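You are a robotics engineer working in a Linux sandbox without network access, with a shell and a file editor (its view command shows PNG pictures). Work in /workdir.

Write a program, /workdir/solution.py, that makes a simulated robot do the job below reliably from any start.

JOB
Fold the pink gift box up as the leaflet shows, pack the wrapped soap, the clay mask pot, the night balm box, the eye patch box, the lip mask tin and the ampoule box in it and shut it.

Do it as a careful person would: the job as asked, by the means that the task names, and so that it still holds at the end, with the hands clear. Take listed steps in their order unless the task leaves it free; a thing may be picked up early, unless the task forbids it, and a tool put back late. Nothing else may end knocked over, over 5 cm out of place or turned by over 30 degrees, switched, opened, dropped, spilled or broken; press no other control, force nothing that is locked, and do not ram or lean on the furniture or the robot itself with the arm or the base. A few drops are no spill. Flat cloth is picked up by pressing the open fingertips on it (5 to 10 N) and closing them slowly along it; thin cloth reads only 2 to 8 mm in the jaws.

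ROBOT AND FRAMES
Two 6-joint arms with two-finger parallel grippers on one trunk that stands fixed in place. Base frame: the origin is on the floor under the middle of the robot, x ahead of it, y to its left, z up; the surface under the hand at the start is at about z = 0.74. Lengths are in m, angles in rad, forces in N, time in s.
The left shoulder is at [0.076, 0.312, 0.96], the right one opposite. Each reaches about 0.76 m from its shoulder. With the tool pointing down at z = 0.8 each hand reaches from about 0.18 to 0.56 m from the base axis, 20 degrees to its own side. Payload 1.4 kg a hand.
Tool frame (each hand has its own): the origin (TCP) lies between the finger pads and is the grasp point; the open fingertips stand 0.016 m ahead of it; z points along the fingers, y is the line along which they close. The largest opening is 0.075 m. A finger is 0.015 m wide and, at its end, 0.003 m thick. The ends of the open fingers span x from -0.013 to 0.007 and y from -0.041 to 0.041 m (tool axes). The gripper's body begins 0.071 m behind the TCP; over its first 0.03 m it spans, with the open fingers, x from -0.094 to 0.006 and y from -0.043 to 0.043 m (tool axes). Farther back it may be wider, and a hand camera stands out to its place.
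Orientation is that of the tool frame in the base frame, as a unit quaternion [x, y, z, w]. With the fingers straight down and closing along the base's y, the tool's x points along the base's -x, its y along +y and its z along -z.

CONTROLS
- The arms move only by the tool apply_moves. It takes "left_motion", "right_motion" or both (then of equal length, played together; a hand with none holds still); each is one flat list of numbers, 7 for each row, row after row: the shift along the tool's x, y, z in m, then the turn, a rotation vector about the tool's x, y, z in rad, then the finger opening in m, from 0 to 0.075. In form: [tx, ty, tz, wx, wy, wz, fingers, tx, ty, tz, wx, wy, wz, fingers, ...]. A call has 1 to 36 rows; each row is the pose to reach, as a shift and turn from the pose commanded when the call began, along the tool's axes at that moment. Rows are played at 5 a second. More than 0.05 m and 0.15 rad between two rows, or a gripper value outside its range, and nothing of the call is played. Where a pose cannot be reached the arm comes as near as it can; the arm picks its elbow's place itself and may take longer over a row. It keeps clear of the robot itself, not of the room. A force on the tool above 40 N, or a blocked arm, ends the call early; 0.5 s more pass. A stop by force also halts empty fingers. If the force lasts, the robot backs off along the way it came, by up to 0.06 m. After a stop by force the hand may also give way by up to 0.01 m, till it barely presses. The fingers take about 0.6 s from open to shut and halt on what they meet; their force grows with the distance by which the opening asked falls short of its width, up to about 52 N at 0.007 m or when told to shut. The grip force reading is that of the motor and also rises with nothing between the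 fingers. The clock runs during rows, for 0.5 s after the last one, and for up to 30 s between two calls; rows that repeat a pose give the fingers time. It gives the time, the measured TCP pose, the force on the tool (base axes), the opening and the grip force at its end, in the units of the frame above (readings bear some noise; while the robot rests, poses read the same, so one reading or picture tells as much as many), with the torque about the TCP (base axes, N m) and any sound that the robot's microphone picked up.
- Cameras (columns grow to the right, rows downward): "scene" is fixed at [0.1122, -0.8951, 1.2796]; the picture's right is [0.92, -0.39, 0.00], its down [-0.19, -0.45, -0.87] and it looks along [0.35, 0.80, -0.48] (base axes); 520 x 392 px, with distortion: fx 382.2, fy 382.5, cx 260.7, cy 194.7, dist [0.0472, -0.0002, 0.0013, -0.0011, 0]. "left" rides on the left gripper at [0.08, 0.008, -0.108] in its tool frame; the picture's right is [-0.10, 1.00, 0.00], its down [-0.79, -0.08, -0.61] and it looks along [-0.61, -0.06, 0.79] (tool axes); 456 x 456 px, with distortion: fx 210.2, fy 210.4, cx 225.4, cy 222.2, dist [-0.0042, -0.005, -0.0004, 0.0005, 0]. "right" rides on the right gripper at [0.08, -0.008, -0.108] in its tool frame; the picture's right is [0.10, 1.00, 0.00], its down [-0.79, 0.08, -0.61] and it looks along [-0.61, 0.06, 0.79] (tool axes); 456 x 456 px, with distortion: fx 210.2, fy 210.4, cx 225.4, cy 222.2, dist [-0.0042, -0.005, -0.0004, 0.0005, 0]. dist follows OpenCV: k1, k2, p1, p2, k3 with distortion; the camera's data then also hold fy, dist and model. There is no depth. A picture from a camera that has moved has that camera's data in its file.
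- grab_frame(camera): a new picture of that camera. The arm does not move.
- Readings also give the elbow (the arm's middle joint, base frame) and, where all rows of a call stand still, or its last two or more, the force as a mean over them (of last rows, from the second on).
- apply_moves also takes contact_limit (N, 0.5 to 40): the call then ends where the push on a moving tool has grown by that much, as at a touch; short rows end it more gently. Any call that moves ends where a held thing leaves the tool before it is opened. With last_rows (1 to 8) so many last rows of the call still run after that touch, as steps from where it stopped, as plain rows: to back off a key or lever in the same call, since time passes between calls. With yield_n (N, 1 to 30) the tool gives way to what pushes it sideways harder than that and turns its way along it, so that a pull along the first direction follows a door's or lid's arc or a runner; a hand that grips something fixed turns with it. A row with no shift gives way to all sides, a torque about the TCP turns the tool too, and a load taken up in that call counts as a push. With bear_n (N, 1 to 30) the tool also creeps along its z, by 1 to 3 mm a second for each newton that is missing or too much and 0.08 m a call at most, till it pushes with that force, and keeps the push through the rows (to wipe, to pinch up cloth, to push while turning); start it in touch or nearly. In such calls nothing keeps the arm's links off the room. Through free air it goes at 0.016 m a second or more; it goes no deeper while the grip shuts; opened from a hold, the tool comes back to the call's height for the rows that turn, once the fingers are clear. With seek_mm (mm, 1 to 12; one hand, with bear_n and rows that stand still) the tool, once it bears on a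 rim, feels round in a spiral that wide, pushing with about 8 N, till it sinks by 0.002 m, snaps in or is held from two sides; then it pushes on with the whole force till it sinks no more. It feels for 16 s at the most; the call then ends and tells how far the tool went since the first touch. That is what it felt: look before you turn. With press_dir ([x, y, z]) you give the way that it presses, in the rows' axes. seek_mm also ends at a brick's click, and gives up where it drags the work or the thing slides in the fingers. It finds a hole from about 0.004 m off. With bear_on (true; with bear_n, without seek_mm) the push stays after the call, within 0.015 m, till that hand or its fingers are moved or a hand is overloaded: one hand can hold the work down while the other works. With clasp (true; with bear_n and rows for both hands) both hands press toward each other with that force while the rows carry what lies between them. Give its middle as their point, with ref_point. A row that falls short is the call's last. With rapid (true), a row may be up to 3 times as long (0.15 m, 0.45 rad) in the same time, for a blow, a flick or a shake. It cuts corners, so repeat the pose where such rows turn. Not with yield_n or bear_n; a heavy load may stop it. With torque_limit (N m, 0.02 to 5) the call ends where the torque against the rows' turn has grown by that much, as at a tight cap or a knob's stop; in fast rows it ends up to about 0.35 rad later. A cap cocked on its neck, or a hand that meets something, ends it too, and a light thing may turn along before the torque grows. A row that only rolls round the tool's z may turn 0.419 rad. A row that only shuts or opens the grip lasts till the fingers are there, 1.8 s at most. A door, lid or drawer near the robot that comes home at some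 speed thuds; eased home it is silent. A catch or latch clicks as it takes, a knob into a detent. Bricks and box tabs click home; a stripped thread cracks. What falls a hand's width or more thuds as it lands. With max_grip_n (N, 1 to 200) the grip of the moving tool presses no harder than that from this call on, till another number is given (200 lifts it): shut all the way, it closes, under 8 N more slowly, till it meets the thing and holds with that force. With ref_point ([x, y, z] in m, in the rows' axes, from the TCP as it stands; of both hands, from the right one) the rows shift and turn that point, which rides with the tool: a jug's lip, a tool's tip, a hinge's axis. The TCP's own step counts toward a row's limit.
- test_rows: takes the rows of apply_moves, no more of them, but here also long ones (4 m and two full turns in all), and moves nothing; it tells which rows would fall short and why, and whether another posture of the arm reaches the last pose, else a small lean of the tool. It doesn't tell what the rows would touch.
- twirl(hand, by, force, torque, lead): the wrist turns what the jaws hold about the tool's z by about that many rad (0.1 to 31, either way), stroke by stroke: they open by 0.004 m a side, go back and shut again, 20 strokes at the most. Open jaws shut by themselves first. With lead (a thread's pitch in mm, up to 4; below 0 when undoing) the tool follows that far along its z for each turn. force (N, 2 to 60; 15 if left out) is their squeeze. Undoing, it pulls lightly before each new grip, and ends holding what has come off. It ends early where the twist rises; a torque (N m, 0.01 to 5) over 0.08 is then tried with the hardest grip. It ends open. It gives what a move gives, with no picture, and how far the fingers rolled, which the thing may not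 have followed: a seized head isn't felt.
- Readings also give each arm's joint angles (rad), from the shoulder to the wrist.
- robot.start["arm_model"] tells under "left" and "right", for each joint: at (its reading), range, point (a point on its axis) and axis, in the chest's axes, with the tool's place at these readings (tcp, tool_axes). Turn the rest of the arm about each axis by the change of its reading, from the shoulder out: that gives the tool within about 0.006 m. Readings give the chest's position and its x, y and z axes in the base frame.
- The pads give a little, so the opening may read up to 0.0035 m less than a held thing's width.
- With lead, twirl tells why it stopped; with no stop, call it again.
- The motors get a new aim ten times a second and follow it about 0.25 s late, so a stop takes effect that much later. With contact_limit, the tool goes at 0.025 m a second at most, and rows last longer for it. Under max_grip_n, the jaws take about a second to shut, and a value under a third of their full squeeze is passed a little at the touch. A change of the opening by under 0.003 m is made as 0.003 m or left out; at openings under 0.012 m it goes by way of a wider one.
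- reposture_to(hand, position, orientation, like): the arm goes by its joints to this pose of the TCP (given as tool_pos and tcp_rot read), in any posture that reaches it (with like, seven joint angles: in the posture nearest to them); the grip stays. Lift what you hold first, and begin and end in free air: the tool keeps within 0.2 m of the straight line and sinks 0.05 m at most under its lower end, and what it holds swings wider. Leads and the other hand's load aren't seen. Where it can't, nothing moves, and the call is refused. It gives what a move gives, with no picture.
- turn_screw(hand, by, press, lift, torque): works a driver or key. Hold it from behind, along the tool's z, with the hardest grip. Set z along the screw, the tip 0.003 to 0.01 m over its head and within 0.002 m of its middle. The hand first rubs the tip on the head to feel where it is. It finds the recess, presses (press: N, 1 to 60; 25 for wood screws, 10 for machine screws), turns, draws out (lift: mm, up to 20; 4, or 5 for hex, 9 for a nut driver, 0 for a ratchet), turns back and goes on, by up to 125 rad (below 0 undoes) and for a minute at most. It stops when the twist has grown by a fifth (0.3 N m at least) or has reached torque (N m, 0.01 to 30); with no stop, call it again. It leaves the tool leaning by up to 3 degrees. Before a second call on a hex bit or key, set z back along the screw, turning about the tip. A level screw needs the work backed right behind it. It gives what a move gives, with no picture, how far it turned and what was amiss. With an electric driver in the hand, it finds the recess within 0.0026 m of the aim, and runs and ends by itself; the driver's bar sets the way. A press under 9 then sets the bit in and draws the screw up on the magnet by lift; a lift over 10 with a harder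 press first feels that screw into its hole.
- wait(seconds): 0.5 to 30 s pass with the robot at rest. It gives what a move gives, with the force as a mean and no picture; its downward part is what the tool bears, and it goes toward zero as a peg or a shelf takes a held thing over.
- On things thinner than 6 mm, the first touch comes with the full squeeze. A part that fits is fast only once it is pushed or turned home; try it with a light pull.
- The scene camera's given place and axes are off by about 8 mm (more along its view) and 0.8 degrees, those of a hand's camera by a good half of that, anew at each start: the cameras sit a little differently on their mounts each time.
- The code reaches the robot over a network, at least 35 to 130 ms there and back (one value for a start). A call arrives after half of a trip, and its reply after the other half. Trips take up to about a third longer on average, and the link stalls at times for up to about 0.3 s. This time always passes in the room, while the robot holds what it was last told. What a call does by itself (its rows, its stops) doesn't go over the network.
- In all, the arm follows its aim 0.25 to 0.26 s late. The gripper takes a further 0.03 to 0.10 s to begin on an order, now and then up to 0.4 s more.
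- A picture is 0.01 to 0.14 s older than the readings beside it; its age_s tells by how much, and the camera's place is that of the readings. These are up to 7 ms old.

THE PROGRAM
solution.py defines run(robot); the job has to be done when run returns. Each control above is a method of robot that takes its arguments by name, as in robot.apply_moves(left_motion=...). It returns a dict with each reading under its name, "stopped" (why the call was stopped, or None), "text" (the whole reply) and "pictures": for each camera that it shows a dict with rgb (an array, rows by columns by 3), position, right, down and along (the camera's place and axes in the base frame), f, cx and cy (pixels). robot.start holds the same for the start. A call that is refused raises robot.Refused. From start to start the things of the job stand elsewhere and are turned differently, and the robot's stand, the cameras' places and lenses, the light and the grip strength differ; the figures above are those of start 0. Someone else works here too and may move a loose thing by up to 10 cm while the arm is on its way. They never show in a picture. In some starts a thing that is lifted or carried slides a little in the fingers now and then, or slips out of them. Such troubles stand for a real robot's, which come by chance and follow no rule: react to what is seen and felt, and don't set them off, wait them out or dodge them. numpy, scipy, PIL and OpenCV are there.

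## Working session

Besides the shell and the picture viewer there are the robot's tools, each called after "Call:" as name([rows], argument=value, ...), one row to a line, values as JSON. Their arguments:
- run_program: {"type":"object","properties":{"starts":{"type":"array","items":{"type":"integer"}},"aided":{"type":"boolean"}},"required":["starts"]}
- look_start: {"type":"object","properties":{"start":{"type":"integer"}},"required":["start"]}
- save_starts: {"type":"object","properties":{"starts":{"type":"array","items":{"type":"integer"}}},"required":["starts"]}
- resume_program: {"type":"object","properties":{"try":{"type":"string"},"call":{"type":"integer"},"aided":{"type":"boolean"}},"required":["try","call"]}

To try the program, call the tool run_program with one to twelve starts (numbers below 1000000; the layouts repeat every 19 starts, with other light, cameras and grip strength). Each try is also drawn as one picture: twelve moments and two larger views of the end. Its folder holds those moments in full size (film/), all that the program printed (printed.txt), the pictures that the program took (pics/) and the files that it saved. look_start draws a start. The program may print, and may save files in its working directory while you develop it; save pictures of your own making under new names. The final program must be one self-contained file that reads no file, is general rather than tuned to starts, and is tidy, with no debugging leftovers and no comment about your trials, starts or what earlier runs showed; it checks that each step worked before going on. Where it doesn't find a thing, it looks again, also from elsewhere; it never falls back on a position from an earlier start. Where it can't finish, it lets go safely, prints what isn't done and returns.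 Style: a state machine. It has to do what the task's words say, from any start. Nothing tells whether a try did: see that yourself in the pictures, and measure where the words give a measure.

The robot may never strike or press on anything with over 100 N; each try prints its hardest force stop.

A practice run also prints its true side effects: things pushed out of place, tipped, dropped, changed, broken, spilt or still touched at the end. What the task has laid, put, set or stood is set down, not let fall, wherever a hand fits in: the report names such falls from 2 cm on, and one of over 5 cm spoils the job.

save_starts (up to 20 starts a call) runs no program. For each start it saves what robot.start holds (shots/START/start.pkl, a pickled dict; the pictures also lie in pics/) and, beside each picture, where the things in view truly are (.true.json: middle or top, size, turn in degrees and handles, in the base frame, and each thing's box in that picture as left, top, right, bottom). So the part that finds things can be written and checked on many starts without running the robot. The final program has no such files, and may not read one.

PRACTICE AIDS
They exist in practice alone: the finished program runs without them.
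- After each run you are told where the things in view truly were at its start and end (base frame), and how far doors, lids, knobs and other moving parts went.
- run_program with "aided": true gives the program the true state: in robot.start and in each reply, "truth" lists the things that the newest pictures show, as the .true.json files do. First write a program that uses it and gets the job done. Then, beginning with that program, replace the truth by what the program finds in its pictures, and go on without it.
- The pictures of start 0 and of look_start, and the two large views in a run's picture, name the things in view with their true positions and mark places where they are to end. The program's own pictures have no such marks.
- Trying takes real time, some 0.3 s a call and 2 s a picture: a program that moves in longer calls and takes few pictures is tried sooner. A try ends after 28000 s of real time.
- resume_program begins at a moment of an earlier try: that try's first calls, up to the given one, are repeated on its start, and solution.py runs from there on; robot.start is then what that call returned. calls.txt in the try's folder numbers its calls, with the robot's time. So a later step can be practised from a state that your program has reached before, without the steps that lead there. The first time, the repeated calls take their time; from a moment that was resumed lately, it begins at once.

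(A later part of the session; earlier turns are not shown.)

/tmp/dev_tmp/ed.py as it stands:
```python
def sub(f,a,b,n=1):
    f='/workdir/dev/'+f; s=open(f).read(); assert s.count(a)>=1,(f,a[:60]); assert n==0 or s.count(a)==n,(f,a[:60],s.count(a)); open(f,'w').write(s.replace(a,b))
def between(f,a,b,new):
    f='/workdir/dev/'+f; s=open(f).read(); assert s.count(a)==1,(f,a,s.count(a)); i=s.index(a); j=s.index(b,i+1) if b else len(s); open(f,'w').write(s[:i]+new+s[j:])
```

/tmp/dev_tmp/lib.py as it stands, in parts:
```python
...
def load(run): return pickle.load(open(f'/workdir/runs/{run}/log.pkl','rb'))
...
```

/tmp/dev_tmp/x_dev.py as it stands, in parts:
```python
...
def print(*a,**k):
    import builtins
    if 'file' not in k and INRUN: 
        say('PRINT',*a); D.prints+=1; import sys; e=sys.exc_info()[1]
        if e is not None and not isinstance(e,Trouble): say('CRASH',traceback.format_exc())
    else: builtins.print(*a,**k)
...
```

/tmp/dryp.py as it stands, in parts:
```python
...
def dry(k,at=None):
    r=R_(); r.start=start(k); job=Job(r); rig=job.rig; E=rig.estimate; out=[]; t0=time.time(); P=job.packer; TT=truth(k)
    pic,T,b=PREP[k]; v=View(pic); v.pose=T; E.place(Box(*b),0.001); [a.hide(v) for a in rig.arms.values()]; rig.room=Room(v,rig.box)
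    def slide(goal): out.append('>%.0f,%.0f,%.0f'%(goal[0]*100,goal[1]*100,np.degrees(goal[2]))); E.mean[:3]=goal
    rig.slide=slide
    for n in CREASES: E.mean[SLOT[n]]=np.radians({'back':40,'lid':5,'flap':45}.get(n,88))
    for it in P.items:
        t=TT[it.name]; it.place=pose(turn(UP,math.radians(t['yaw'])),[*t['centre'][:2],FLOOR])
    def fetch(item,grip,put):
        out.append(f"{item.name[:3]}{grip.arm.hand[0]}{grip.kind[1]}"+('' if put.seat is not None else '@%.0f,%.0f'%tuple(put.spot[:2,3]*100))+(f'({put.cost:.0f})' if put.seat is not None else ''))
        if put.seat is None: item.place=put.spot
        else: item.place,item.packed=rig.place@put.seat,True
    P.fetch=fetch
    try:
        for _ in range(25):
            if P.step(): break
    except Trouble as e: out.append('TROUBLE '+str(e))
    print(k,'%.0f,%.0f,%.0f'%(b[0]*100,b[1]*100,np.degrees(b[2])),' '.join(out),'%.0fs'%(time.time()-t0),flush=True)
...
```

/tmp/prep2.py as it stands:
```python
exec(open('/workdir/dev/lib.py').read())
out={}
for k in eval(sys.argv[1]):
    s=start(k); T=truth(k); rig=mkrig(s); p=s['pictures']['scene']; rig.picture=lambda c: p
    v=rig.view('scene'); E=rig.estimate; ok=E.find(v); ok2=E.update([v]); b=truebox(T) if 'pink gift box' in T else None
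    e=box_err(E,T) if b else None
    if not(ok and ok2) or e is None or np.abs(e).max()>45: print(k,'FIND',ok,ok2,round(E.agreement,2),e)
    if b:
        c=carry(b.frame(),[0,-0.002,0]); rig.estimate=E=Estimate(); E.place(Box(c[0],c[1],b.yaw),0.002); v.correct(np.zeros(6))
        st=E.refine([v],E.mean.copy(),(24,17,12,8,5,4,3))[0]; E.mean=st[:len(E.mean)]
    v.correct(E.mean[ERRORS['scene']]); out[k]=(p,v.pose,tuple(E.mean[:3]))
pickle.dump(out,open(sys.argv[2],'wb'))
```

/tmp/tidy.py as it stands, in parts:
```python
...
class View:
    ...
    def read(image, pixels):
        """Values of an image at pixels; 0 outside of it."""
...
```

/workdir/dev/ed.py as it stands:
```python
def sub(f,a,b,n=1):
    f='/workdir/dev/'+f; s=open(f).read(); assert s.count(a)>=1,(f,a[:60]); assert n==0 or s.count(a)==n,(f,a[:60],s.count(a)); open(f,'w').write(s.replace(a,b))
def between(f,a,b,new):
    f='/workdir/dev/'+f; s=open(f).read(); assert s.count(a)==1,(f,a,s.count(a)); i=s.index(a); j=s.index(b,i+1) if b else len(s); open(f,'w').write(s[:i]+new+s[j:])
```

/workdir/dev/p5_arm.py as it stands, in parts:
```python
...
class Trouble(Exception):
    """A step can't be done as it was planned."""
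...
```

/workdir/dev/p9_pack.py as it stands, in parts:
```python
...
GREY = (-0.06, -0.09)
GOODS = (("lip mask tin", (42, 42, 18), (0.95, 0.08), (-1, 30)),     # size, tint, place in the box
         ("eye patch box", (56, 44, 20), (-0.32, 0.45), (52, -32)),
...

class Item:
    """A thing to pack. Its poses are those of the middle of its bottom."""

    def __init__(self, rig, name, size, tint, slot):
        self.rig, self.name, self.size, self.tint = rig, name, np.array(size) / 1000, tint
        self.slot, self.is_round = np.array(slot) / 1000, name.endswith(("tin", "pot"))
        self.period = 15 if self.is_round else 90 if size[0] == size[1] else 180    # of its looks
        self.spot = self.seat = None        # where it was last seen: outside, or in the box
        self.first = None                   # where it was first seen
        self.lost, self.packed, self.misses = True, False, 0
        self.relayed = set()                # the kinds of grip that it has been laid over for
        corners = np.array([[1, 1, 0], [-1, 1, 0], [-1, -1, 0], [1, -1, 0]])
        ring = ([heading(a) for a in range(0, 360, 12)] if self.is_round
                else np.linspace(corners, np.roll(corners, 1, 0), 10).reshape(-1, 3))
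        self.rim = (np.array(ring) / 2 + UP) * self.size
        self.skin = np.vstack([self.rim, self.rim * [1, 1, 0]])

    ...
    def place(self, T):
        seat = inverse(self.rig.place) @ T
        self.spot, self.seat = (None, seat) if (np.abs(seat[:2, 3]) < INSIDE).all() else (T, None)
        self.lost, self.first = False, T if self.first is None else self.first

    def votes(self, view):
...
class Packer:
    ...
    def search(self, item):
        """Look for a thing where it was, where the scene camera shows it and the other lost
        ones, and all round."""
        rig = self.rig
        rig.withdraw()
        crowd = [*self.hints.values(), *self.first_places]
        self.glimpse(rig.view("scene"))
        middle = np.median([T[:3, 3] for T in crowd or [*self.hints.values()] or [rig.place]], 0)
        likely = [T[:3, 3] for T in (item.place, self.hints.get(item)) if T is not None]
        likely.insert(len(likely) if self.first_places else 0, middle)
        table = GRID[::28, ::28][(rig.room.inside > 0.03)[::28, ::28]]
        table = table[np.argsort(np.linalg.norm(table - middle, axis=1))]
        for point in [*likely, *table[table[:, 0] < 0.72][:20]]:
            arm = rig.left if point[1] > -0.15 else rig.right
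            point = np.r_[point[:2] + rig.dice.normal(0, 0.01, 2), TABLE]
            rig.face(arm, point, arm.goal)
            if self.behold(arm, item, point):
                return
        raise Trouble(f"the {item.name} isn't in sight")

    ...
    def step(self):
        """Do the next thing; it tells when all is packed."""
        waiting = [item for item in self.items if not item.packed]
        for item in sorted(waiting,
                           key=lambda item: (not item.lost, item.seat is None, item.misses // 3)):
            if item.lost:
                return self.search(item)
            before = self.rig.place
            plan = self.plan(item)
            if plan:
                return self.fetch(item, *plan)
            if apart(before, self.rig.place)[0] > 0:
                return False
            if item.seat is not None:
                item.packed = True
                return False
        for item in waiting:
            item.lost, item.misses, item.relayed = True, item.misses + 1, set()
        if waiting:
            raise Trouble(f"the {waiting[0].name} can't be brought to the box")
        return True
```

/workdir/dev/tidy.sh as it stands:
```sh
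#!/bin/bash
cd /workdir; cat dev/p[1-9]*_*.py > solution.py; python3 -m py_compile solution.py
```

```bash
cd /workdir; cat > /tmp/e.py <<'EOF'
exec(open('/workdir/dev/ed.py').read())
f='p9_pack.py'
between(f,'GOODS = (','\n\nclass Item','''GOODS = (("wrapped soap", (60, 42, 22), (0.21, -1.05), (-54, -32)),  # size, tint, place in the box
         ("clay mask pot", (46, 46, 22), GREY, (-55, 30)),
         ("night balm box", (46, 46, 22), (0.28, 0.45), (53, 30)),
         ("eye patch box", (56, 44, 20), (-0.32, 0.45), (52, -32)),
         ("lip mask tin", (42, 42, 18), (0.95, 0.08), (-1, 30)),
         ("ampoule box", (60, 34, 18), (-0.45, -0.45), (-2, -32)))
''')
sub(f,'''        self.lost, self.packed, self.misses = True, False, 0
''','''        self.lost, self.packed = True, False
        self.misses = self.searches = 0     # how often it was reached for, and looked for, in vain
''')
sub(f,'''        self.lost, self.first = False, T if self.first is None else self.first
''','''        self.lost, self.searches, self.first = False, 0, T if self.first is None else self.first
''')
sub(f,'''        raise Trouble(f"the {item.name} isn't in sight")''','''        item.searches += 1
        raise Trouble(f"the {item.name} isn't in sight")''')
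sub(f,'''        """Do the next thing; it tells when all is packed."""
        waiting = [item for item in self.items if not item.packed]
        for item in sorted(waiting,
                           key=lambda item: (not item.lost, item.seat is None, item.misses // 3)):
''','''        """Do the next thing; it tells when all is packed. Lost things are looked for first, and
        those that keep giving trouble wait for the others."""
        waiting = [item for item in self.items if not item.packed]
        for item in sorted(waiting, key=lambda item: (item.searches // 2, not item.lost,
                                                      item.seat is None, item.misses // 3)):
''')
EOF
python3 /tmp/e.py; dev/tidy.sh; python3 - <<'EOF'
import pickle
P=pickle.load(open('/tmp/pa.pkl','rb'))|pickle.load(open('/tmp/pb.pkl','rb'))
print(sorted(P))
EOF
cp /tmp/pa.pkl /tmp/pa_old.pkl; cp /tmp/pb.pkl /tmp/pb_old.pkl
export OMP_NUM_THREADS=1 OPENBLAS_NUM_THREADS=1
(timeout 570 python3 /tmp/prep2.py "[76]+list(range(1000,1039))" /tmp/pa2.pkl > /tmp/o1.txt 2>&1 &  timeout 570 python3 /tmp/prep2.py "range(1039,1079)" /tmp/pb2.pkl > /tmp/o2.txt 2>&1; wait); cat /tmp/o1.txt /tmp/o2.txt; ls -la /tmp/p[ab]*.pkl
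```

```text
[0, 1, 2, 3, 4, 5, 6, 7, 8, 9, 10, 11, 12, 13, 14, 15, 16, 17, 18, 76, 1000, 1001, 1002, 1003, 1004, 1005, 1006, 1007, 1008, 1009, 1010, 1011, 1012, 1013, 1014, 1015, 1016, 1017, 1018, 1019, 1020, 1021, 1022, 1023, 1024, 1025, 1026, 1027, 1028, 1029, 1030, 1031, 1032, 1033, 1034, 1035, 1036, 1037, 1038, 1039, 1040, 1041, 1042, 1043, 1044, 1045, 1046, 1047, 1048, 1049, 1050, 1051, 1052, 1053, 1054, 1055, 1056, 1057, 1058, 1059, 1060, 1061, 1062, 1063, 1064, 1065, 1066, 1067, 1068, 1069, 1070, 1071, 1072, 1073, 1074, 1075, 1076, 1077, 1078]
-rw-r--r-- 1 agent agent 25104224 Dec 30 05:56 /tmp/pa.pkl
-rw-r--r-- 1 agent agent 24491928 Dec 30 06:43 /tmp/pa2.pkl
-rw-r--r-- 1 agent agent 25104224 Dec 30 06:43 /tmp/pa_old.pkl
-rw-r--r-- 1 agent agent 35513238 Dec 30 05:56 /tmp/pb.pkl
-rw-r--r-- 1 agent agent 24491929 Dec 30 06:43 /tmp/pb2.pkl
-rw-r--r-- 1 agent agent 35513238 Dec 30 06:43 /tmp/pb_old.pkl
```

```bash
cd /workdir; sed -i "s#^PREP=.*#PREP=pickle.load(open('/tmp/prep.pkl','rb'))|pickle.load(open('/tmp/pa2.pkl','rb'))|pickle.load(open('/tmp/pb2.pkl','rb'))#" /tmp/dry.py /tmp/dryp.py
sed -i "s/TT=truth(k)/TT=truth(k%19)/" /tmp/dryp.py
export OMP_NUM_THREADS=1 OPENBLAS_NUM_THREADS=1
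(timeout 570 python3 /tmp/dry.py "[76,1045,1071,1016,1060,1003,1022,1041]" > /tmp/o1.txt 2>&1 &  timeout 570 python3 /tmp/dryp.py "[76,1045,1071,1016,1060,1003,1022,1041]+list(range(1046,1060))" > /tmp/o2.txt 2>&1; wait); cat /tmp/o1.txt; echo; cat /tmp/o2.txt
```

```text
Traceback (most recent call last):
  File "/tmp/dry.py", line 2, in <module>
    PREP=pickle.load(open('/tmp/prep.pkl','rb'))|pickle.load(open('/tmp/pa2.pkl','rb'))|pickle.load(open('/tmp/pb2.pkl','rb'))
         ~~~~~~~~~~~~~~~~~~~~~~~~~~~~~~~~~~~~~~~^~~~~~~~~~~~~~~~~~~~~~~~~~~~~~~~~~~~~~~
TypeError: unsupported operand type(s) for |: 'list' and 'dict'

Traceback (most recent call last):
  File "/tmp/dryp.py", line 2, in <module>
    PREP=pickle.load(open('/tmp/prep.pkl','rb'))|pickle.load(open('/tmp/pa2.pkl','rb'))|pickle.load(open('/tmp/pb2.pkl','rb'))
         ~~~~~~~~~~~~~~~~~~~~~~~~~~~~~~~~~~~~~~~^~~~~~~~~~~~~~~~~~~~~~~~~~~~~~~~~~~~~~~
TypeError: unsupported operand type(s) for |: 'list' and 'dict'
```

```bash
cd /workdir; sed -i "s#^PREP=pickle.load(open('/tmp/prep.pkl','rb'))|#PREP=dict(enumerate(pickle.load(open('/tmp/prep.pkl','rb'))))|#" /tmp/dry.py /tmp/dryp.py
export OMP_NUM_THREADS=1 OPENBLAS_NUM_THREADS=1
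(timeout 570 python3 /tmp/dry.py "[76,1045,1071,1016,1060,1003,1022,1041]" > /tmp/o1.txt 2>&1 &  timeout 570 python3 /tmp/dryp.py "[76,1045,1071,1016,1060,1003,1022,1041]+list(range(1046,1060))" > /tmp/o2.txt 2>&1; wait); cat /tmp/o1.txt; echo; cat /tmp/o2.txt
```

```text
76 42,-20,4 Cl0 Scr1/43 >39,-25,4 Cl0 Scr3/33 | For4/25 For4/25 For2/31 Sqr0/65 For1/34 Sqr0/31 | Cl7 Scl3/36 >33,-16,4 Lil5/42 >42,-16,4 Tul4/35 | Cl3 >33,-20,31 Pi3 Cl1 >33,-16,18 Cl0 >31,-18,12 Pi3 Cl0 Cl0 Pi0 | >40,-13,12 Ho1/26 | >34,-13,-2 Ta0 Ta2 Sh0/48 | 7s
1045 42,-20,4 Cl0 Scr1/43 >39,-25,4 Cl0 Scr3/33 | For4/25 For3/21 For2/31 Sqr0/65 For1/33 Sqr0/31 | Cl7 Scl3/36 >36,-16,18 Lil5/39 >42,-16,4 Tul4/35 | Cl3 >33,-20,32 Pi3 Cl1 >33,-16,18 Cl0 Pi6 Cl0 Cl0 Pi0 | >36,-11,4 Ho2/43 | Ta2 Ta2 Sh2/49 | 7s
1071 46,-31,5 >43,-31,5 Cl0 Scr1/41 >40,-31,5 Cl0 Scr3/29 | For3/30 For3/24 For2/48 Sqr1/43 For2/52 Sqr1/78 | Cl7 >34,-22,5 Scl1/35 >34,-19,14 Lil5/42 >43,-19,0 Tul5/35 | Cl1 >34,-23,28 Pi3 Cl1 >34,-19,14 Cl0 >31,-21,8 Pi3 Cl0 Cl0 Pi0 | >37,-12,-6 Ho2/39 | Ta0 Ta2 Sh0/48 | 7s
1016 41,-27,-7 Cl0 Scr1/36 Cl1 Scr3/37 | >41,-27,7 For3/30 For4/47 For2/49 Sqr0/40 For2/42 Sqr0/79 | Cl7 >38,-23,21 Scl1/35 >35,-18,21 Lil5/35 >41,-18,-7 Tul4/29 | >44,-14,-7 Cl0 Pi8 Cl0 Cl0 >47,-18,-48 Pi0 Cl0 >50,-18,-34 Cl0 Pi0 | >38,-14,-21 Ho3/27 | Ta0 Ta1 >38,-14,-7 Sh0/48 | 7s
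1060 50,-23,-4 >47,-45,51 Cl1 >47,-41,37 Scr3/58 >44,-36,24 Cl0 >42,-36,14 Scr4/55 | For4/28 For3/30 For2/66 Sqr1/54 >42,-23,1 For1/46 Sqr0/37 | Cl7 Scl3/36 >42,-9,-13 Lil4/42 Tul4/36 | >42,-18,28 Cl4 >40,-21,28 Pi6 Cl2 >40,-21,1 Cl0 >46,-17,-41 Pi0 Cl0 >49,-17,-13 Cl0 Pi0 | >40,-12,1 Ho2/41 | Ta2 Ta2 Sh2/49 | 8s
1003 50,-23,-4 >47,-50,51 Cl1 >47,-41,24 Scr2/48 >41,-41,10 Cl0 Scr4/55 | >41,-32,10 For3/30 For3/21 For2/48 Sqr1/36 For2/54 Sqr1/83 | Cl7 >41,-23,24 Scl1/40 >41,-14,24 Lil5/30 >44,-14,24 Tul3/23 | >40,-12,24 Cl4 >40,-12,12 Pi5 Cl0 Cl0 >46,-12,-43 Pi0 Cl0 >49,-12,-16 Cl0 Pi0 | >43,-7,-2 Ho2/38 | Ta2 Ta2 Sh0/48 | 9s
1022 50,-23,-4 >47,-50,51 Cl1 >47,-41,23 Scr2/49 >44,-36,23 Cl0 >42,-36,14 Scr4/55 | For4/28 For3/30 For2/66 Sqr1/54 >39,-23,0 For1/30 Sqr0/35 | Cl7 Scl2/33 >42,-14,-13 Lil5/30 Tul5/36 | >42,-18,28 Cl4 >39,-18,42 Pi6 Cl2 >39,-18,14 Cl0 >48,-14,-41 Pi0 Cl0 >54,-14,-27 Cl0 Pi0 | >45,-9,-13 Ho3/27 | Ta2 Ta1 Sh2/49 | 8s
1041 50,-23,-4 >47,-50,51 Cl1 >47,-41,24 Scr2/48 >41,-41,10 Cl0 Scr4/55 | >41,-32,10 For3/30 For3/21 For2/48 Sqr1/36 For2/54 Sqr1/82 | Cl7 >41,-23,24 Scl1/40 >41,-14,24 Lil5/30 >44,-14,24 Tul3/23 | Cl4 >41,-27,24 Pi6 Cl2 >41,-27,-4 Cl0 >47,-18,-45 Pi0 Cl0 >50,-18,-18 Cl0 Pi0 | >44,-9,-18 Ho3/26 | Ta1 Ta1 Sh2/49 | 9s

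76 42,-20,4 wral0@30,14 wrar0(0) >42,-16,4 clal20(2) nigl30@40,-2 nigr0(0) eyel0@30,14 eyer0(0) lipr20(2) ampl20@40,-2 ampr0(0) 15s
1045 42,-20,4 wral0@30,14 wrar0(0) >42,-16,4 clal20(2) nigl30@40,-2 nigr0(0) eyel0@30,14 eyer0(0) lipr20(2) ampl20@40,-2 ampr0(0) 15s
1071 46,-31,5 wral0@30,14 wrar0(0) clal0@42,-8 clar0(1) nigl30@52,-8 nigr0(0) eyel0@30,14 eyer0(0) lipr0(0) ampl20@46,-8 ampr0(0) 16s
1016 41,-27,-7 wral0@32,12 wrar0(0) clar20(4) nigl30@48,-8 nigr0(0) eyel0@32,12 eyer0(0) lipr0(0) ampl30@43,5 ampr0(0) 12s
1060 50,-23,-4 wral30@48,-2 wrar0(0) clal30@50,-4 clar0(1) eyel0@40,8 eyer0(0) lipl0@42,4 nigl43@50,-4 nigr0(0) lipr0(0) ampl43@50,-4 ampr0(0) 16s
1003 50,-23,-4 wral30@48,-2 wrar0(0) clal30@50,-4 clar0(1) eyel0@40,8 eyer0(0) lipl0@42,4 nigl43@50,-4 nigr0(0) lipr0(0) ampl43@50,-4 ampr0(0) 16s
1022 50,-23,-4 wral30@46,0 wrar0(0) clal30@50,-4 clar0(1) eyel0@40,8 eyer0(0) lipl0@46,0 nigl43@52,-8 nigr0(0) lipr0(0) ampl43@50,-4 ampr0(0) 18s
1041 50,-23,-4 wral30@48,-2 wrar0(0) clal30@50,-4 clar0(1) eyel0@40,8 eyer0(0) lipl0@42,4 nigl43@50,-4 nigr0(0) lipr0(0) ampl43@50,-4 ampr0(0) 17s
1046 42,-14,0 >40,-8,0 wral10(1) clal20(1) nigl30(4) eyel0@36,10 eyer0(0) lipl0(1) ampl30@36,10 ampr0(0) 10s
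1047 38,-14,-29 wral20(3) clal0(1) nigl20@44,2 nigr10(0) eyel0@30,14 eyer0(0) lipl20(2) ampl20@44,4 ampr0(0) 11s
1048 38,-30,20 wral0@38,-10 wrar0(0) clar0(1) nigr30(6) eyer20(2) lipr0(0) ampl10@38,2 ampr0(0) 14s
1049 37,-27,-15 wral0@32,12 wrar0(0) clar20(4) nigl30@50,-10 nigr0(0) eyel0@32,12 eyer0(0) lipr0(0) ampl30@44,4 ampr0(0) 13s
1050 45,-20,-4 wral0@32,12 wrar0(0) >42,-16,-4 clal20(2) nigl20@44,2 nigr10(0) eyel0@32,12 eyer0(0) >33,-11,-4 lipl0(0) ampl20(2) 17s
1051 36,-24,1 wral0@44,-4 wrar0(0) clar20(5) nigl30@46,-4 nigr0(0) eyel0@28,2 eyer0(0) lipr0(0) ampl0@38,9 ampr0(0) 14s
1052 46,-31,5 wral0@30,14 wrar0(0) clal0@42,-8 clar0(1) nigl30@52,-8 nigr0(0) eyel0@30,14 eyer0(0) lipr0(0) ampl20@46,-8 ampr0(0) 16s
1053 49,-12,-23 wral30@40,8 wrar0(0) clal20(4) nigl40@50,4 nigr20(2) eyel0@40,6 eyer10(0) lipl0@40,8 lipr0(1) ampl40@42,6 ampr0(0) 13s
1054 41,-27,-7 wral0@32,12 wrar0(0) clar20(4) nigl30@48,-8 nigr0(0) eyel0@32,12 eyer0(0) lipr0(0) ampl30@43,5 ampr0(0) 13s
1055 43,-24,-14 wral0@36,10 wrar0(0) >37,-19,-14 clal20(1) nigl37@50,-6 nigr10(0) eyel0@36,10 eyer0(0) lipr20(2) ampl30@36,10 ampr0(0) 14s
1056 40,-22,13 wral0@30,14 wrar0(0) >40,-17,13 clal20(2) nigl30(4) eyel0@30,14 eyer0(0) lipr0(0) ampl20@30,14 ampr0(0) 16s
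1057 40,-15,-6 wral20(3) clal20(2) nigl30@46,0 nigr10(0) eyel0@32,12 eyer0(0) lipl20(3) ampl20@46,0 ampr0(0) 12s
1058 44,-24,-14 wral0@30,14 wrar0(0) >41,-15,-14 clal20(2) nigl30@32,2 nigr10(1) eyel0@30,14 eyer0(0) lipr0(2) ampl20@30,14 ampr0(0) 16s
1059 40,-9,1 wral20(3) clal0(1) nigl30(4) eyel0@30,14 eyer0(0) lipl0(1) ampl20@40,8 ampr0(0) 9s
```

Call:
run_program(starts=[78,79,80,81,82,83,84,85,86,87,88,91])

```text
start 78: the program ran to its end; ended at 1813 s after 1135 calls; force stops 0; side effects: none; picture: runs/086_start78/film.png
truly, at the start (base frame, m): pink gift box middle [0.385, -0.135, 0.741], turned 151.0 degrees; wrapped soap middle [0.51, 0.266, 0.755], turned -89.0 degrees; pink gift box inside top [0.384, -0.136, 0.742], turned 151.0 degrees; clay mask pot middle [0.519, 0.176, 0.755], turned -72.0 degrees; night balm box middle [0.598, 0.184, 0.755], turned -90.0 degrees; eye patch box middle [0.43, 0.258, 0.754], turned -80.0 degrees; lip mask tin middle [0.439, 0.169, 0.753], turned -93.0 degrees; ampoule box middle [0.59, 0.274, 0.753], turned -81.0 degrees; pink gift box right side middle [0.278, -0.076, 0.741], turned to 0.0 degrees (shut 90.0, open 0.0); pink gift box right back ear middle [0.23, -0.164, 0.741], turned to 0.0 degrees (shut 90.0, open 0.0); pink gift box right front ear middle [0.327, 0.013, 0.741], turned to -0.0 degrees (shut 90.0, open 0.0); pink gift box back wall middle [0.336, -0.223, 0.741], turned to -0.0 degrees (shut 90.0, open 0.0); pink gift box front wall middle [0.433, -0.046, 0.741], turned to -0.0 degrees (shut 90.0, open 0.0); pink gift box right lid wing middle [0.189, -0.257, 0.741], turned to 0.0 degrees (shut 90.0, open 0.0); pink gift box wall top middle [0.447, -0.021, 0.741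], turned to -0.0 degrees (shut 90.0, open 0.0); pink gift box inner wall middle [0.46, 0.003, 0.741], turned to -0.0 degrees (shut 90.0, open 0.0)
truly, at the end (base frame, m): pink gift box middle [0.395, -0.093, 0.741], turned 171.0 degrees; wrapped soap middle [0.339, -0.112, 0.753], turned -99.0 degrees; pink gift box inside top [0.395, -0.095, 0.742], turned 171.0 degrees; clay mask pot middle [0.347, -0.056, 0.753], turned -96.0 degrees; night balm box middle [0.452, -0.077, 0.753], turned 171.0 degrees; eye patch box middle [0.393, -0.126, 0.752], turned -98.0 degrees; lip mask tin middle [0.401, -0.067, 0.751], turned -132.0 degrees; ampoule box middle [0.59, 0.274, 0.753], turned -81.0 degrees; pink gift box lid flap middle [0.355, -0.348, 0.839], turned to 52.1 degrees (shut 90.0, open 0.0); pink gift box right lid wing middle [0.272, -0.259, 0.81], turned to 80.3 degrees (shut 90.0, open 0.0); pink gift box lid middle [0.366, -0.278, 0.79], turned to -1.0 degrees (shut 90.0, open 0.0); pink gift box left lid wing middle [0.456, -0.288, 0.81], turned to 94.2 degrees (shut 90.0, open 0.0); pink gift box right back ear middle [0.317, -0.153, 0.766], turned to 91.7 degrees (shut 90.0, open 0.0); pink gift box back wall middle [0.38, -0.191, 0.752], turned to 24.2 degrees (shut 90.0, open 0.0); pink gift box left back ear middle [0.451, -0.175, 0.767], turned to 91.8 degrees (shut 90.0, open 0.0); pink gift box right side middle [0.301, -0.078, 0.767], turned to 91.4 degrees (shut 90.0, open 0.0)
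truly, parts that move: pink gift box right side turns from 90 (shut) to 0 (open) degrees: 0 at the start, 0 to 158.8 on the way, 91.4 at the end; pink gift box right back ear turns from 90 (shut) to 0 (open) degrees: 0 at the start, -46.4 to 172 on the way, 91.7 at the end; pink gift box right front ear turns from 90 (shut) to 0 (open) degrees: -0 at the start, -45.9 to 144.3 on the way, 89.6 at the end; pink gift box back wall turns from 90 (shut) to 0 (open) degrees: -0 at the start, -1.8 to 79.3 on the way, 24.2 at the end; pink gift box front wall turns from 90 (shut) to 0 (open) degrees: -0 at the start, -1 to 91.2 on the way, 89.5 at the end; pink gift box right lid wing turns from 90 (shut) to 0 (open) degrees: 0 at the start, 0 to 163.7 on the way, 80.3 at the end; pink gift box wall top turns from 90 (shut) to 0 (open) degrees: -0 at the start, -1.8 to 89.3 on the way, 87.4 at the end; pink gift box inner wall turns from 90 (shut) to 0 (open) degrees: -0 at the start, -0 to 156.4 on the way, 91.8 at the end
fold the lid's wings and flap: the right hand was stopped: out of reach
pack the goods: the ampoule box can't be brought to the box
pack the goods: the ampoule box can't be brought to the box
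pack the goods: the ampoule box can't be brought to the box
pack the goods: the ampoule box can't be brought to the box
pack the goods: the ampoule box can't be brought to the box
pack the goods: the ampoule box can't be brought to the box
pack the goods: the ampoule box can't be brought to the box
pack the goods: the ampoule box can't be brought to the box
pack the goods: the ampoule box can't be brought to the box
pack the goods: the ampoule box can't be brought to the box
pack the goods: the ampoule box can't be brought to the box
pack the goods: the ampoule box can't be brought to the box
pack the goods: the ampoule box can't be brought to the box
pack the goods: the ampoule box can't be brought to the box
pack the goods: the ampoule box can't be brought to the box
pack the goods: the ampoule box can't be brought to the box
pack the goods: the ampoule box can't be brought to the box
pack the goods: the ampoule box can't be brought to the box
pack the goods: the ampoule box can't be brought to the box
pack the goods: the ampoule box can't be brought to the box
Not done: pack the goods, shut the lid.

start 79: the program ran to its end; ended at 1438 s after 881 calls; force stops 0; side effects: none; picture: runs/086_start79/film.png
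truly, at the start (base frame, m): pink gift box middle [0.382, -0.294, 0.741], turned -160.0 degrees; wrapped soap middle [0.455, 0.121, 0.755], turned -90.0 degrees; pink gift box inside top [0.382, -0.295, 0.742], turned -160.0 degrees; clay mask pot middle [0.463, 0.031, 0.755], turned -73.0 degrees; night balm box middle [0.542, 0.038, 0.755], turned -91.0 degrees; eye patch box middle [0.375, 0.114, 0.754], turned -81.0 degrees; lip mask tin middle [0.383, 0.025, 0.753], turned -94.0 degrees; ampoule box middle [0.535, 0.128, 0.753], turned -82.0 degrees; pink gift box inner wall middle [0.329, -0.146, 0.741], turned to -0.0 degrees (shut 90.0, open 0.0); pink gift box wall top middle [0.339, -0.172, 0.741], turned to -0.0 degrees (shut 90.0, open 0.0); pink gift box front wall middle [0.348, -0.199, 0.741], turned to -0.0 degrees (shut 90.0, open 0.0); pink gift box right front ear middle [0.233, -0.239, 0.741], turned to -0.0 degrees (shut 90.0, open 0.0); pink gift box left front ear middle [0.462, -0.157, 0.741], turned to -0.0 degrees (shut 90.0, open 0.0); pink gift box right side middle [0.267, -0.335, 0.741], turned to 0.0 degrees (shut 90.0, open 0.0); pink gift box left side middle [0.497, -0.253, 0.741], turned to 0.0 degrees (shut 90.0, open 0.0); pink gift box back wall middle [0.416, -0.389, 0.741], turned to -0.0 degrees (shut 90.0, open 0.0)
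truly, at the end (base frame, m): pink gift box middle [0.363, -0.124, 0.741], turned -179.0 degrees; pink gift box right back ear middle [0.296, -0.198, 0.767], turned to 90.2 degrees (shut 90.0, open 0.0); pink gift box back wall middle [0.364, -0.2, 0.767], turned to 87.8 degrees (shut 90.0, open 0.0); pink gift box right lid wing middle [0.272, -0.128, 0.772], turned to 94.2 degrees (shut 90.0, open 0.0); pink gift box lid middle [0.363, -0.13, 0.792], turned to 93.1 degrees (shut 90.0, open 0.0); pink gift box right side middle [0.267, -0.126, 0.767], turned to 89.5 degrees (shut 90.0, open 0.0); pink gift box left side middle [0.458, -0.122, 0.767], turned to 91.0 degrees (shut 90.0, open 0.0); pink gift box wall top middle [0.361, -0.052, 0.793], turned to 89.3 degrees (shut 90.0, open 0.0); pink gift box lid flap middle [0.361, -0.058, 0.769], turned to 86.8 degrees (shut 90.0, open 0.0); pink gift box inner wall middle [0.361, -0.055, 0.767], turned to 89.9 degrees (shut 90.0, open 0.0); pink gift box front wall middle [0.361, -0.049, 0.767], turned to 89.5 degrees (shut 90.0, open 0.0); goods tray middle [0.458, 0.076, 0.747], turned -85.0 degrees; gift box leaflet middle [0.694, -0.297, 0.873], turned -81.0 degrees
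truly, parts that move: pink gift box inner wall turns from 90 (shut) to 0 (open) degrees: -0 at the start, -0 to 156.4 on the way, 89.9 at the end; pink gift box wall top turns from 90 (shut) to 0 (open) degrees: -0 at the start, -1.8 to 91.1 on the way, 89.3 at the end; pink gift box front wall turns from 90 (shut) to 0 (open) degrees: -0 at the start, -1.2 to 90.9 on the way, 89.5 at the end; pink gift box right front ear turns from 90 (shut) to 0 (open) degrees: -0 at the start, -30.8 to 142.5 on the way, 89.6 at the end; pink gift box left front ear turns from 90 (shut) to 0 (open) degrees: -0 at the start, -19.4 to 145.5 on the way, 89.6 at the end; pink gift box right side turns from 90 (shut) to 0 (open) degrees: 0 at the start, 0 to 154.5 on the way, 89.5 at the end; pink gift box left side turns from 90 (shut) to 0 (open) degrees: 0 at the start, 0 to 149.7 on the way, 91 at the end; pink gift box back wall turns from 90 (shut) to 0 (open) degrees: -0 at the start, -1.7 to 90.5 on the way, 87.8 at the end
The box is packed and shut.

start 80: the program ran to its end; ended at 1522 s after 909 calls; force stops 1, the hardest at 46 N; side effects: none; picture: runs/086_start80/film.png
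truly, at the start (base frame, m): pink gift box middle [0.374, -0.272, 0.741], turned 165.0 degrees; wrapped soap middle [0.525, 0.121, 0.755], turned -101.0 degrees; pink gift box inside top [0.374, -0.273, 0.742], turned 165.0 degrees; clay mask pot middle [0.515, 0.032, 0.755], turned -84.0 degrees; night balm box middle [0.595, 0.023, 0.755], turned -102.0 degrees; eye patch box middle [0.445, 0.13, 0.754], turned -92.0 degrees; lip mask tin middle [0.436, 0.04, 0.753], turned -105.0 degrees; ampoule box middle [0.604, 0.112, 0.753], turned -93.0 degrees; pink gift box right front ear middle [0.284, -0.142, 0.741], turned to -0.0 degrees (shut 90.0, open 0.0); pink gift box right side middle [0.257, -0.239, 0.741], turned to -0.0 degrees (shut 90.0, open 0.0); pink gift box front wall middle [0.401, -0.175, 0.741], turned to -0.0 degrees (shut 90.0, open 0.0); pink gift box wall top middle [0.409, -0.147, 0.741], turned to -0.0 degrees (shut 90.0, open 0.0); pink gift box inner wall middle [0.416, -0.12, 0.741], turned to -0.0 degrees (shut 90.0, open 0.0); pink gift box right back ear middle [0.231, -0.336, 0.741], turned to 0.0 degrees (shut 90.0, open 0.0); pink gift box back wall middle [0.348, -0.369, 0.741], turned to -0.0 degrees (shut 90.0, open 0.0); pink gift box left front ear middle [0.519, -0.206, 0.741], turned to -0.0 degrees (shut 90.0, open 0.0)
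truly, at the end (base frame, m): pink gift box middle [0.312, -0.104, 0.741], turned -179.0 degrees; lip mask tin middle [0.436, 0.04, 0.753], turned -105.0 degrees; pink gift box right back ear middle [0.244, -0.178, 0.767], turned to 89.7 degrees (shut 90.0, open 0.0); pink gift box back wall middle [0.313, -0.18, 0.767], turned to 87.8 degrees (shut 90.0, open 0.0); pink gift box lid middle [0.312, -0.11, 0.79], turned to 94.6 degrees (shut 90.0, open 0.0); pink gift box right lid wing middle [0.222, -0.108, 0.77], turned to 97.9 degrees (shut 90.0, open 0.0); pink gift box right side middle [0.215, -0.106, 0.767], turned to 89.6 degrees (shut 90.0, open 0.0); pink gift box left side middle [0.407, -0.103, 0.767], turned to 90.6 degrees (shut 90.0, open 0.0); pink gift box wall top middle [0.31, -0.032, 0.793], turned to 89.1 degrees (shut 90.0, open 0.0); pink gift box lid flap middle [0.311, -0.038, 0.765], turned to 85.2 degrees (shut 90.0, open 0.0); pink gift box inner wall middle [0.311, -0.034, 0.767], turned to 90.1 degrees (shut 90.0, open 0.0); pink gift box front wall middle [0.31, -0.029, 0.767], turned to 89.5 degrees (shut 90.0, open 0.0); goods tray middle [0.52, 0.076, 0.747], turned -96.0 degrees
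truly, parts that move: pink gift box right front ear turns from 90 (shut) to 0 (open) degrees: -0 at the start, -68.5 to 144.5 on the way, 89.6 at the end; pink gift box right side turns from 90 (shut) to 0 (open) degrees: -0 at the start, -0 to 164.6 on the way, 89.6 at the end; pink gift box front wall turns from 90 (shut) to 0 (open) degrees: -0 at the start, -1.9 to 91.4 on the way, 89.5 at the end; pink gift box wall top turns from 90 (shut) to 0 (open) degrees: -0 at the start, -2.1 to 91 on the way, 89.1 at the end; pink gift box inner wall turns from 90 (shut) to 0 (open) degrees: -0 at the start, -0.5 to 156.4 on the way, 90.1 at the end; pink gift box right back ear turns from 90 (shut) to 0 (open) degrees: 0 at the start, -69.5 to 172 on the way, 89.7 at the end; pink gift box back wall turns from 90 (shut) to 0 (open) degrees: -0 at the start, -0.6 to 90.5 on the way, 87.8 at the end; pink gift box left front ear turns from 90 (shut) to 0 (open) degrees: -0 at the start, -17.9 to 143.6 on the way, 89.6 at the end
fold the front wall over: the right hand was stopped: stopped in row 1 (right hand): the force on the tool passed its limit at 46 N (the readings are from after the stop); the commanded pose is now the measured one
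The box is packed and shut.

start 81: the program ran to its end; ended at 1315 s after 868 calls; force stops 1, the hardest at 40 N; side effects: none; picture: runs/086_start81/film.png
truly, at the start (base frame, m): pink gift box middle [0.446, -0.199, 0.741], turned 176.0 degrees; wrapped soap middle [0.505, 0.244, 0.755], turned -86.0 degrees; pink gift box inside top [0.446, -0.2, 0.742], turned 176.0 degrees; clay mask pot middle [0.52, 0.155, 0.755], turned -69.0 degrees; night balm box middle [0.599, 0.169, 0.755], turned -87.0 degrees; eye patch box middle [0.426, 0.231, 0.754], turned -77.0 degrees; lip mask tin middle [0.441, 0.142, 0.753], turned -90.0 degrees; ampoule box middle [0.584, 0.257, 0.753], turned -78.0 degrees; pink gift box right front ear middle [0.332, -0.089, 0.741], turned to -0.0 degrees (shut 90.0, open 0.0); pink gift box right side middle [0.324, -0.19, 0.741], turned to 0.0 degrees (shut 90.0, open 0.0); pink gift box inner wall middle [0.458, -0.042, 0.741], turned to -0.0 degrees (shut 90.0, open 0.0); pink gift box wall top middle [0.456, -0.07, 0.741], turned to -0.0 degrees (shut 90.0, open 0.0); pink gift box front wall middle [0.453, -0.099, 0.741], turned to -0.0 degrees (shut 90.0, open 0.0); pink gift box right back ear middle [0.317, -0.29, 0.741], turned to 0.0 degrees (shut 90.0, open 0.0); pink gift box left front ear middle [0.575, -0.107, 0.741], turned to -0.0 degrees (shut 90.0, open 0.0); pink gift box back wall middle [0.438, -0.299, 0.741], turned to -0.0 degrees (shut 90.0, open 0.0)
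truly, at the end (base frame, m): pink gift box middle [0.358, -0.064, 0.741], turned -163.0 degrees; pink gift box right back ear middle [0.314, -0.153, 0.767], turned to 89.5 degrees (shut 90.0, open 0.0); pink gift box back wall middle [0.38, -0.136, 0.767], turned to 87.8 degrees (shut 90.0, open 0.0); pink gift box right lid wing middle [0.272, -0.093, 0.77], turned to 94.4 degrees (shut 90.0, open 0.0); pink gift box right side middle [0.266, -0.092, 0.767], turned to 89.6 degrees (shut 90.0, open 0.0); pink gift box lid middle [0.36, -0.069, 0.79], turned to 94.3 degrees (shut 90.0, open 0.0); goods tray middle [0.513, 0.2, 0.747], turned -81.0 degrees; pink gift box wall top middle [0.337, 0.006, 0.793], turned to 88.4 degrees (shut 90.0, open 0.0); pink gift box front wall middle [0.337, 0.008, 0.767], turned to 89.5 degrees (shut 90.0, open 0.0); pink gift box lid flap middle [0.339, 0.0, 0.766], turned to 85.5 degrees (shut 90.0, open 0.0); pink gift box inner wall middle [0.338, 0.003, 0.768], turned to 90.8 degrees (shut 90.0, open 0.0); pink gift box left side middle [0.45, -0.036, 0.767], turned to 89.9 degrees (shut 90.0, open 0.0)
truly, parts that move: pink gift box right front ear turns from 90 (shut) to 0 (open) degrees: -0 at the start, -63.2 to 143 on the way, 89.6 at the end; pink gift box right side turns from 90 (shut) to 0 (open) degrees: 0 at the start, 0 to 163.4 on the way, 89.6 at the end; pink gift box inner wall turns from 90 (shut) to 0 (open) degrees: -0 at the start, -0.2 to 156.4 on the way, 90.8 at the end; pink gift box wall top turns from 90 (shut) to 0 (open) degrees: -0 at the start, -2 to 90.3 on the way, 88.4 at the end; pink gift box front wall turns from 90 (shut) to 0 (open) degrees: -0 at the start, -1.4 to 91.5 on the way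, 89.5 at the end; pink gift box right back ear turns from 90 (shut) to 0 (open) degrees: 0 at the start, -63.7 to 172 on the way, 89.5 at the end; pink gift box left front ear turns from 90 (shut) to 0 (open) degrees: -0 at the start, -40.6 to 141.1 on the way, 89.6 at the end; pink gift box back wall turns from 90 (shut) to 0 (open) degrees: -0 at the start, -2 to 90.5 on the way, 87.8 at the end
raise the sides: the right hand was stopped: stopped in row 1 (right hand): the force on the tool passed its limit at 40 N (the readings are from after the stop); the commanded pose is now the measured one
The box is packed and shut.

start 82: the program ran to its end; ended at 2052 s after 1350 calls; force stops 5, the hardest at 46 N; side effects: none; picture: runs/086_start82/film.png
truly, at the start (base frame, m): pink gift box middle [0.356, -0.243, 0.741], turned -179.0 degrees; wrapped soap middle [0.463, 0.184, 0.755], turned -93.0 degrees; pink gift box inside top [0.356, -0.244, 0.742], turned -179.0 degrees; clay mask pot middle [0.465, 0.095, 0.755], turned -76.0 degrees; night balm box middle [0.545, 0.097, 0.755], turned -94.0 degrees; eye patch box middle [0.383, 0.182, 0.754], turned -84.0 degrees; lip mask tin middle [0.385, 0.092, 0.753], turned -97.0 degrees; ampoule box middle [0.543, 0.187, 0.753], turned -85.0 degrees; pink gift box inner wall middle [0.355, -0.086, 0.741], turned to -0.0 degrees (shut 90.0, open 0.0); pink gift box right front ear middle [0.233, -0.143, 0.741], turned to -0.0 degrees (shut 90.0, open 0.0); pink gift box wall top middle [0.355, -0.114, 0.741], turned to -0.0 degrees (shut 90.0, open 0.0); pink gift box front wall middle [0.355, -0.142, 0.741], turned to -0.0 degrees (shut 90.0, open 0.0); pink gift box right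 side middle [0.234, -0.244, 0.741], turned to 0.0 degrees (shut 90.0, open 0.0); pink gift box left front ear middle [0.477, -0.14, 0.741], turned to -0.0 degrees (shut 90.0, open 0.0); pink gift box left side middle [0.478, -0.242, 0.741], turned to 0.0 degrees (shut 90.0, open 0.0); goods tray middle [0.464, 0.14, 0.747], turned -88.0 degrees
truly, at the end (base frame, m): pink gift box middle [0.316, -0.095, 0.741], turned 174.0 degrees; wrapped soap middle [0.261, -0.119, 0.753], turned -95.0 degrees; pink gift box inside top [0.316, -0.096, 0.742], turned 174.0 degrees; clay mask pot middle [0.263, -0.057, 0.753], turned -8.0 degrees; night balm box middle [0.376, -0.069, 0.753], turned -6.0 degrees; eye patch box middle [0.367, -0.127, 0.752], turned -97.0 degrees; lip mask tin middle [0.318, -0.064, 0.751], turned -122.0 degrees; ampoule box middle [0.313, -0.124, 0.751], turned -95.0 degrees; pink gift box lid flap middle [0.299, -0.26, 0.909], turned to 51.0 degrees (shut 90.0, open 0.0); pink gift box lid middle [0.301, -0.244, 0.824], turned to 49.0 degrees (shut 90.0, open 0.0); pink gift box right lid wing middle [0.214, -0.219, 0.835], turned to 99.1 degrees (shut 90.0, open 0.0); pink gift box left lid wing middle [0.396, -0.236, 0.835], turned to 87.4 degrees (shut 90.0, open 0.0); pink gift box back wall middle [0.306, -0.194, 0.749], turned to 19.0 degrees (shut 90.0, open 0.0); pink gift box right back ear middle [0.241, -0.159, 0.767], turned to 90.9 degrees (shut 90.0, open 0.0); pink gift box left back ear middle [0.376, -0.172, 0.766], turned to 92.8 degrees (shut 90.0, open 0.0); pink gift box right side middle [0.221, -0.085, 0.767], turned to 90.0 degrees (shut 90.0, open 0.0)
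truly, parts that move: pink gift box inner wall turns from 90 (shut) to 0 (open) degrees: -0 at the start, -0 to 156.4 on the way, 91.8 at the end; pink gift box right front ear turns from 90 (shut) to 0 (open) degrees: -0 at the start, -44.3 to 146.3 on the way, 89.6 at the end; pink gift box wall top turns from 90 (shut) to 0 (open) degrees: -0 at the start, -1.2 to 90.6 on the way, 87.4 at the end; pink gift box front wall turns from 90 (shut) to 0 (open) degrees: -0 at the start, -1.1 to 91 on the way, 89.5 at the end; pink gift box right side turns from 90 (shut) to 0 (open) degrees: 0 at the start, 0 to 158.1 on the way, 90 at the end; pink gift box left front ear turns from 90 (shut) to 0 (open) degrees: -0 at the start, -22.3 to 145.6 on the way, 89.6 at the end; pink gift box left side turns from 90 (shut) to 0 (open) degrees: 0 at the start, 0 to 150.9 on the way, 91.5 at the end; pink gift box back wall turns from 90 (shut) to 0 (open) degrees: -0 at the start, -1.4 to 90.9 on the way, 19 at the end
fold the lid's wings and flap: the right hand was stopped: stopped in row 8 (right hand): the force on the tool passed its limit at 46 N (the readings are from after the stop); the commanded pose is now the measured one
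shut the lid: the lid doesn't come down
shut the lid: the right hand was stopped: stopped in row 4 (right hand): the force on the tool passed its limit at 42 N (the readings are from after the stop); the commanded pose is now the measured one
shut the lid: the right hand was stopped: stopped in row 33 (right hand): the force on the tool passed its limit at 42 N (the readings are from after the stop); the commanded pose is now the measured one
shut the lid: the right hand was stopped: stopped in row 32 (right hand): the force on the tool passed its limit at 41 N (the readings are from after the stop); the commanded pose is now the measured one
shut the lid: the box isn't where it was
shut the lid: the right hand was stopped: stopped in row 33 (right hand): the force on the tool passed its limit at 42 N (the readings are from after the stop); the commanded pose is now the measured one
Not done: shut the lid.

start 83: the program ran to its end; ended at 1544 s after 942 calls; force stops 1, the hardest at 40 N; side effects: none; picture: runs/086_start83/film.png
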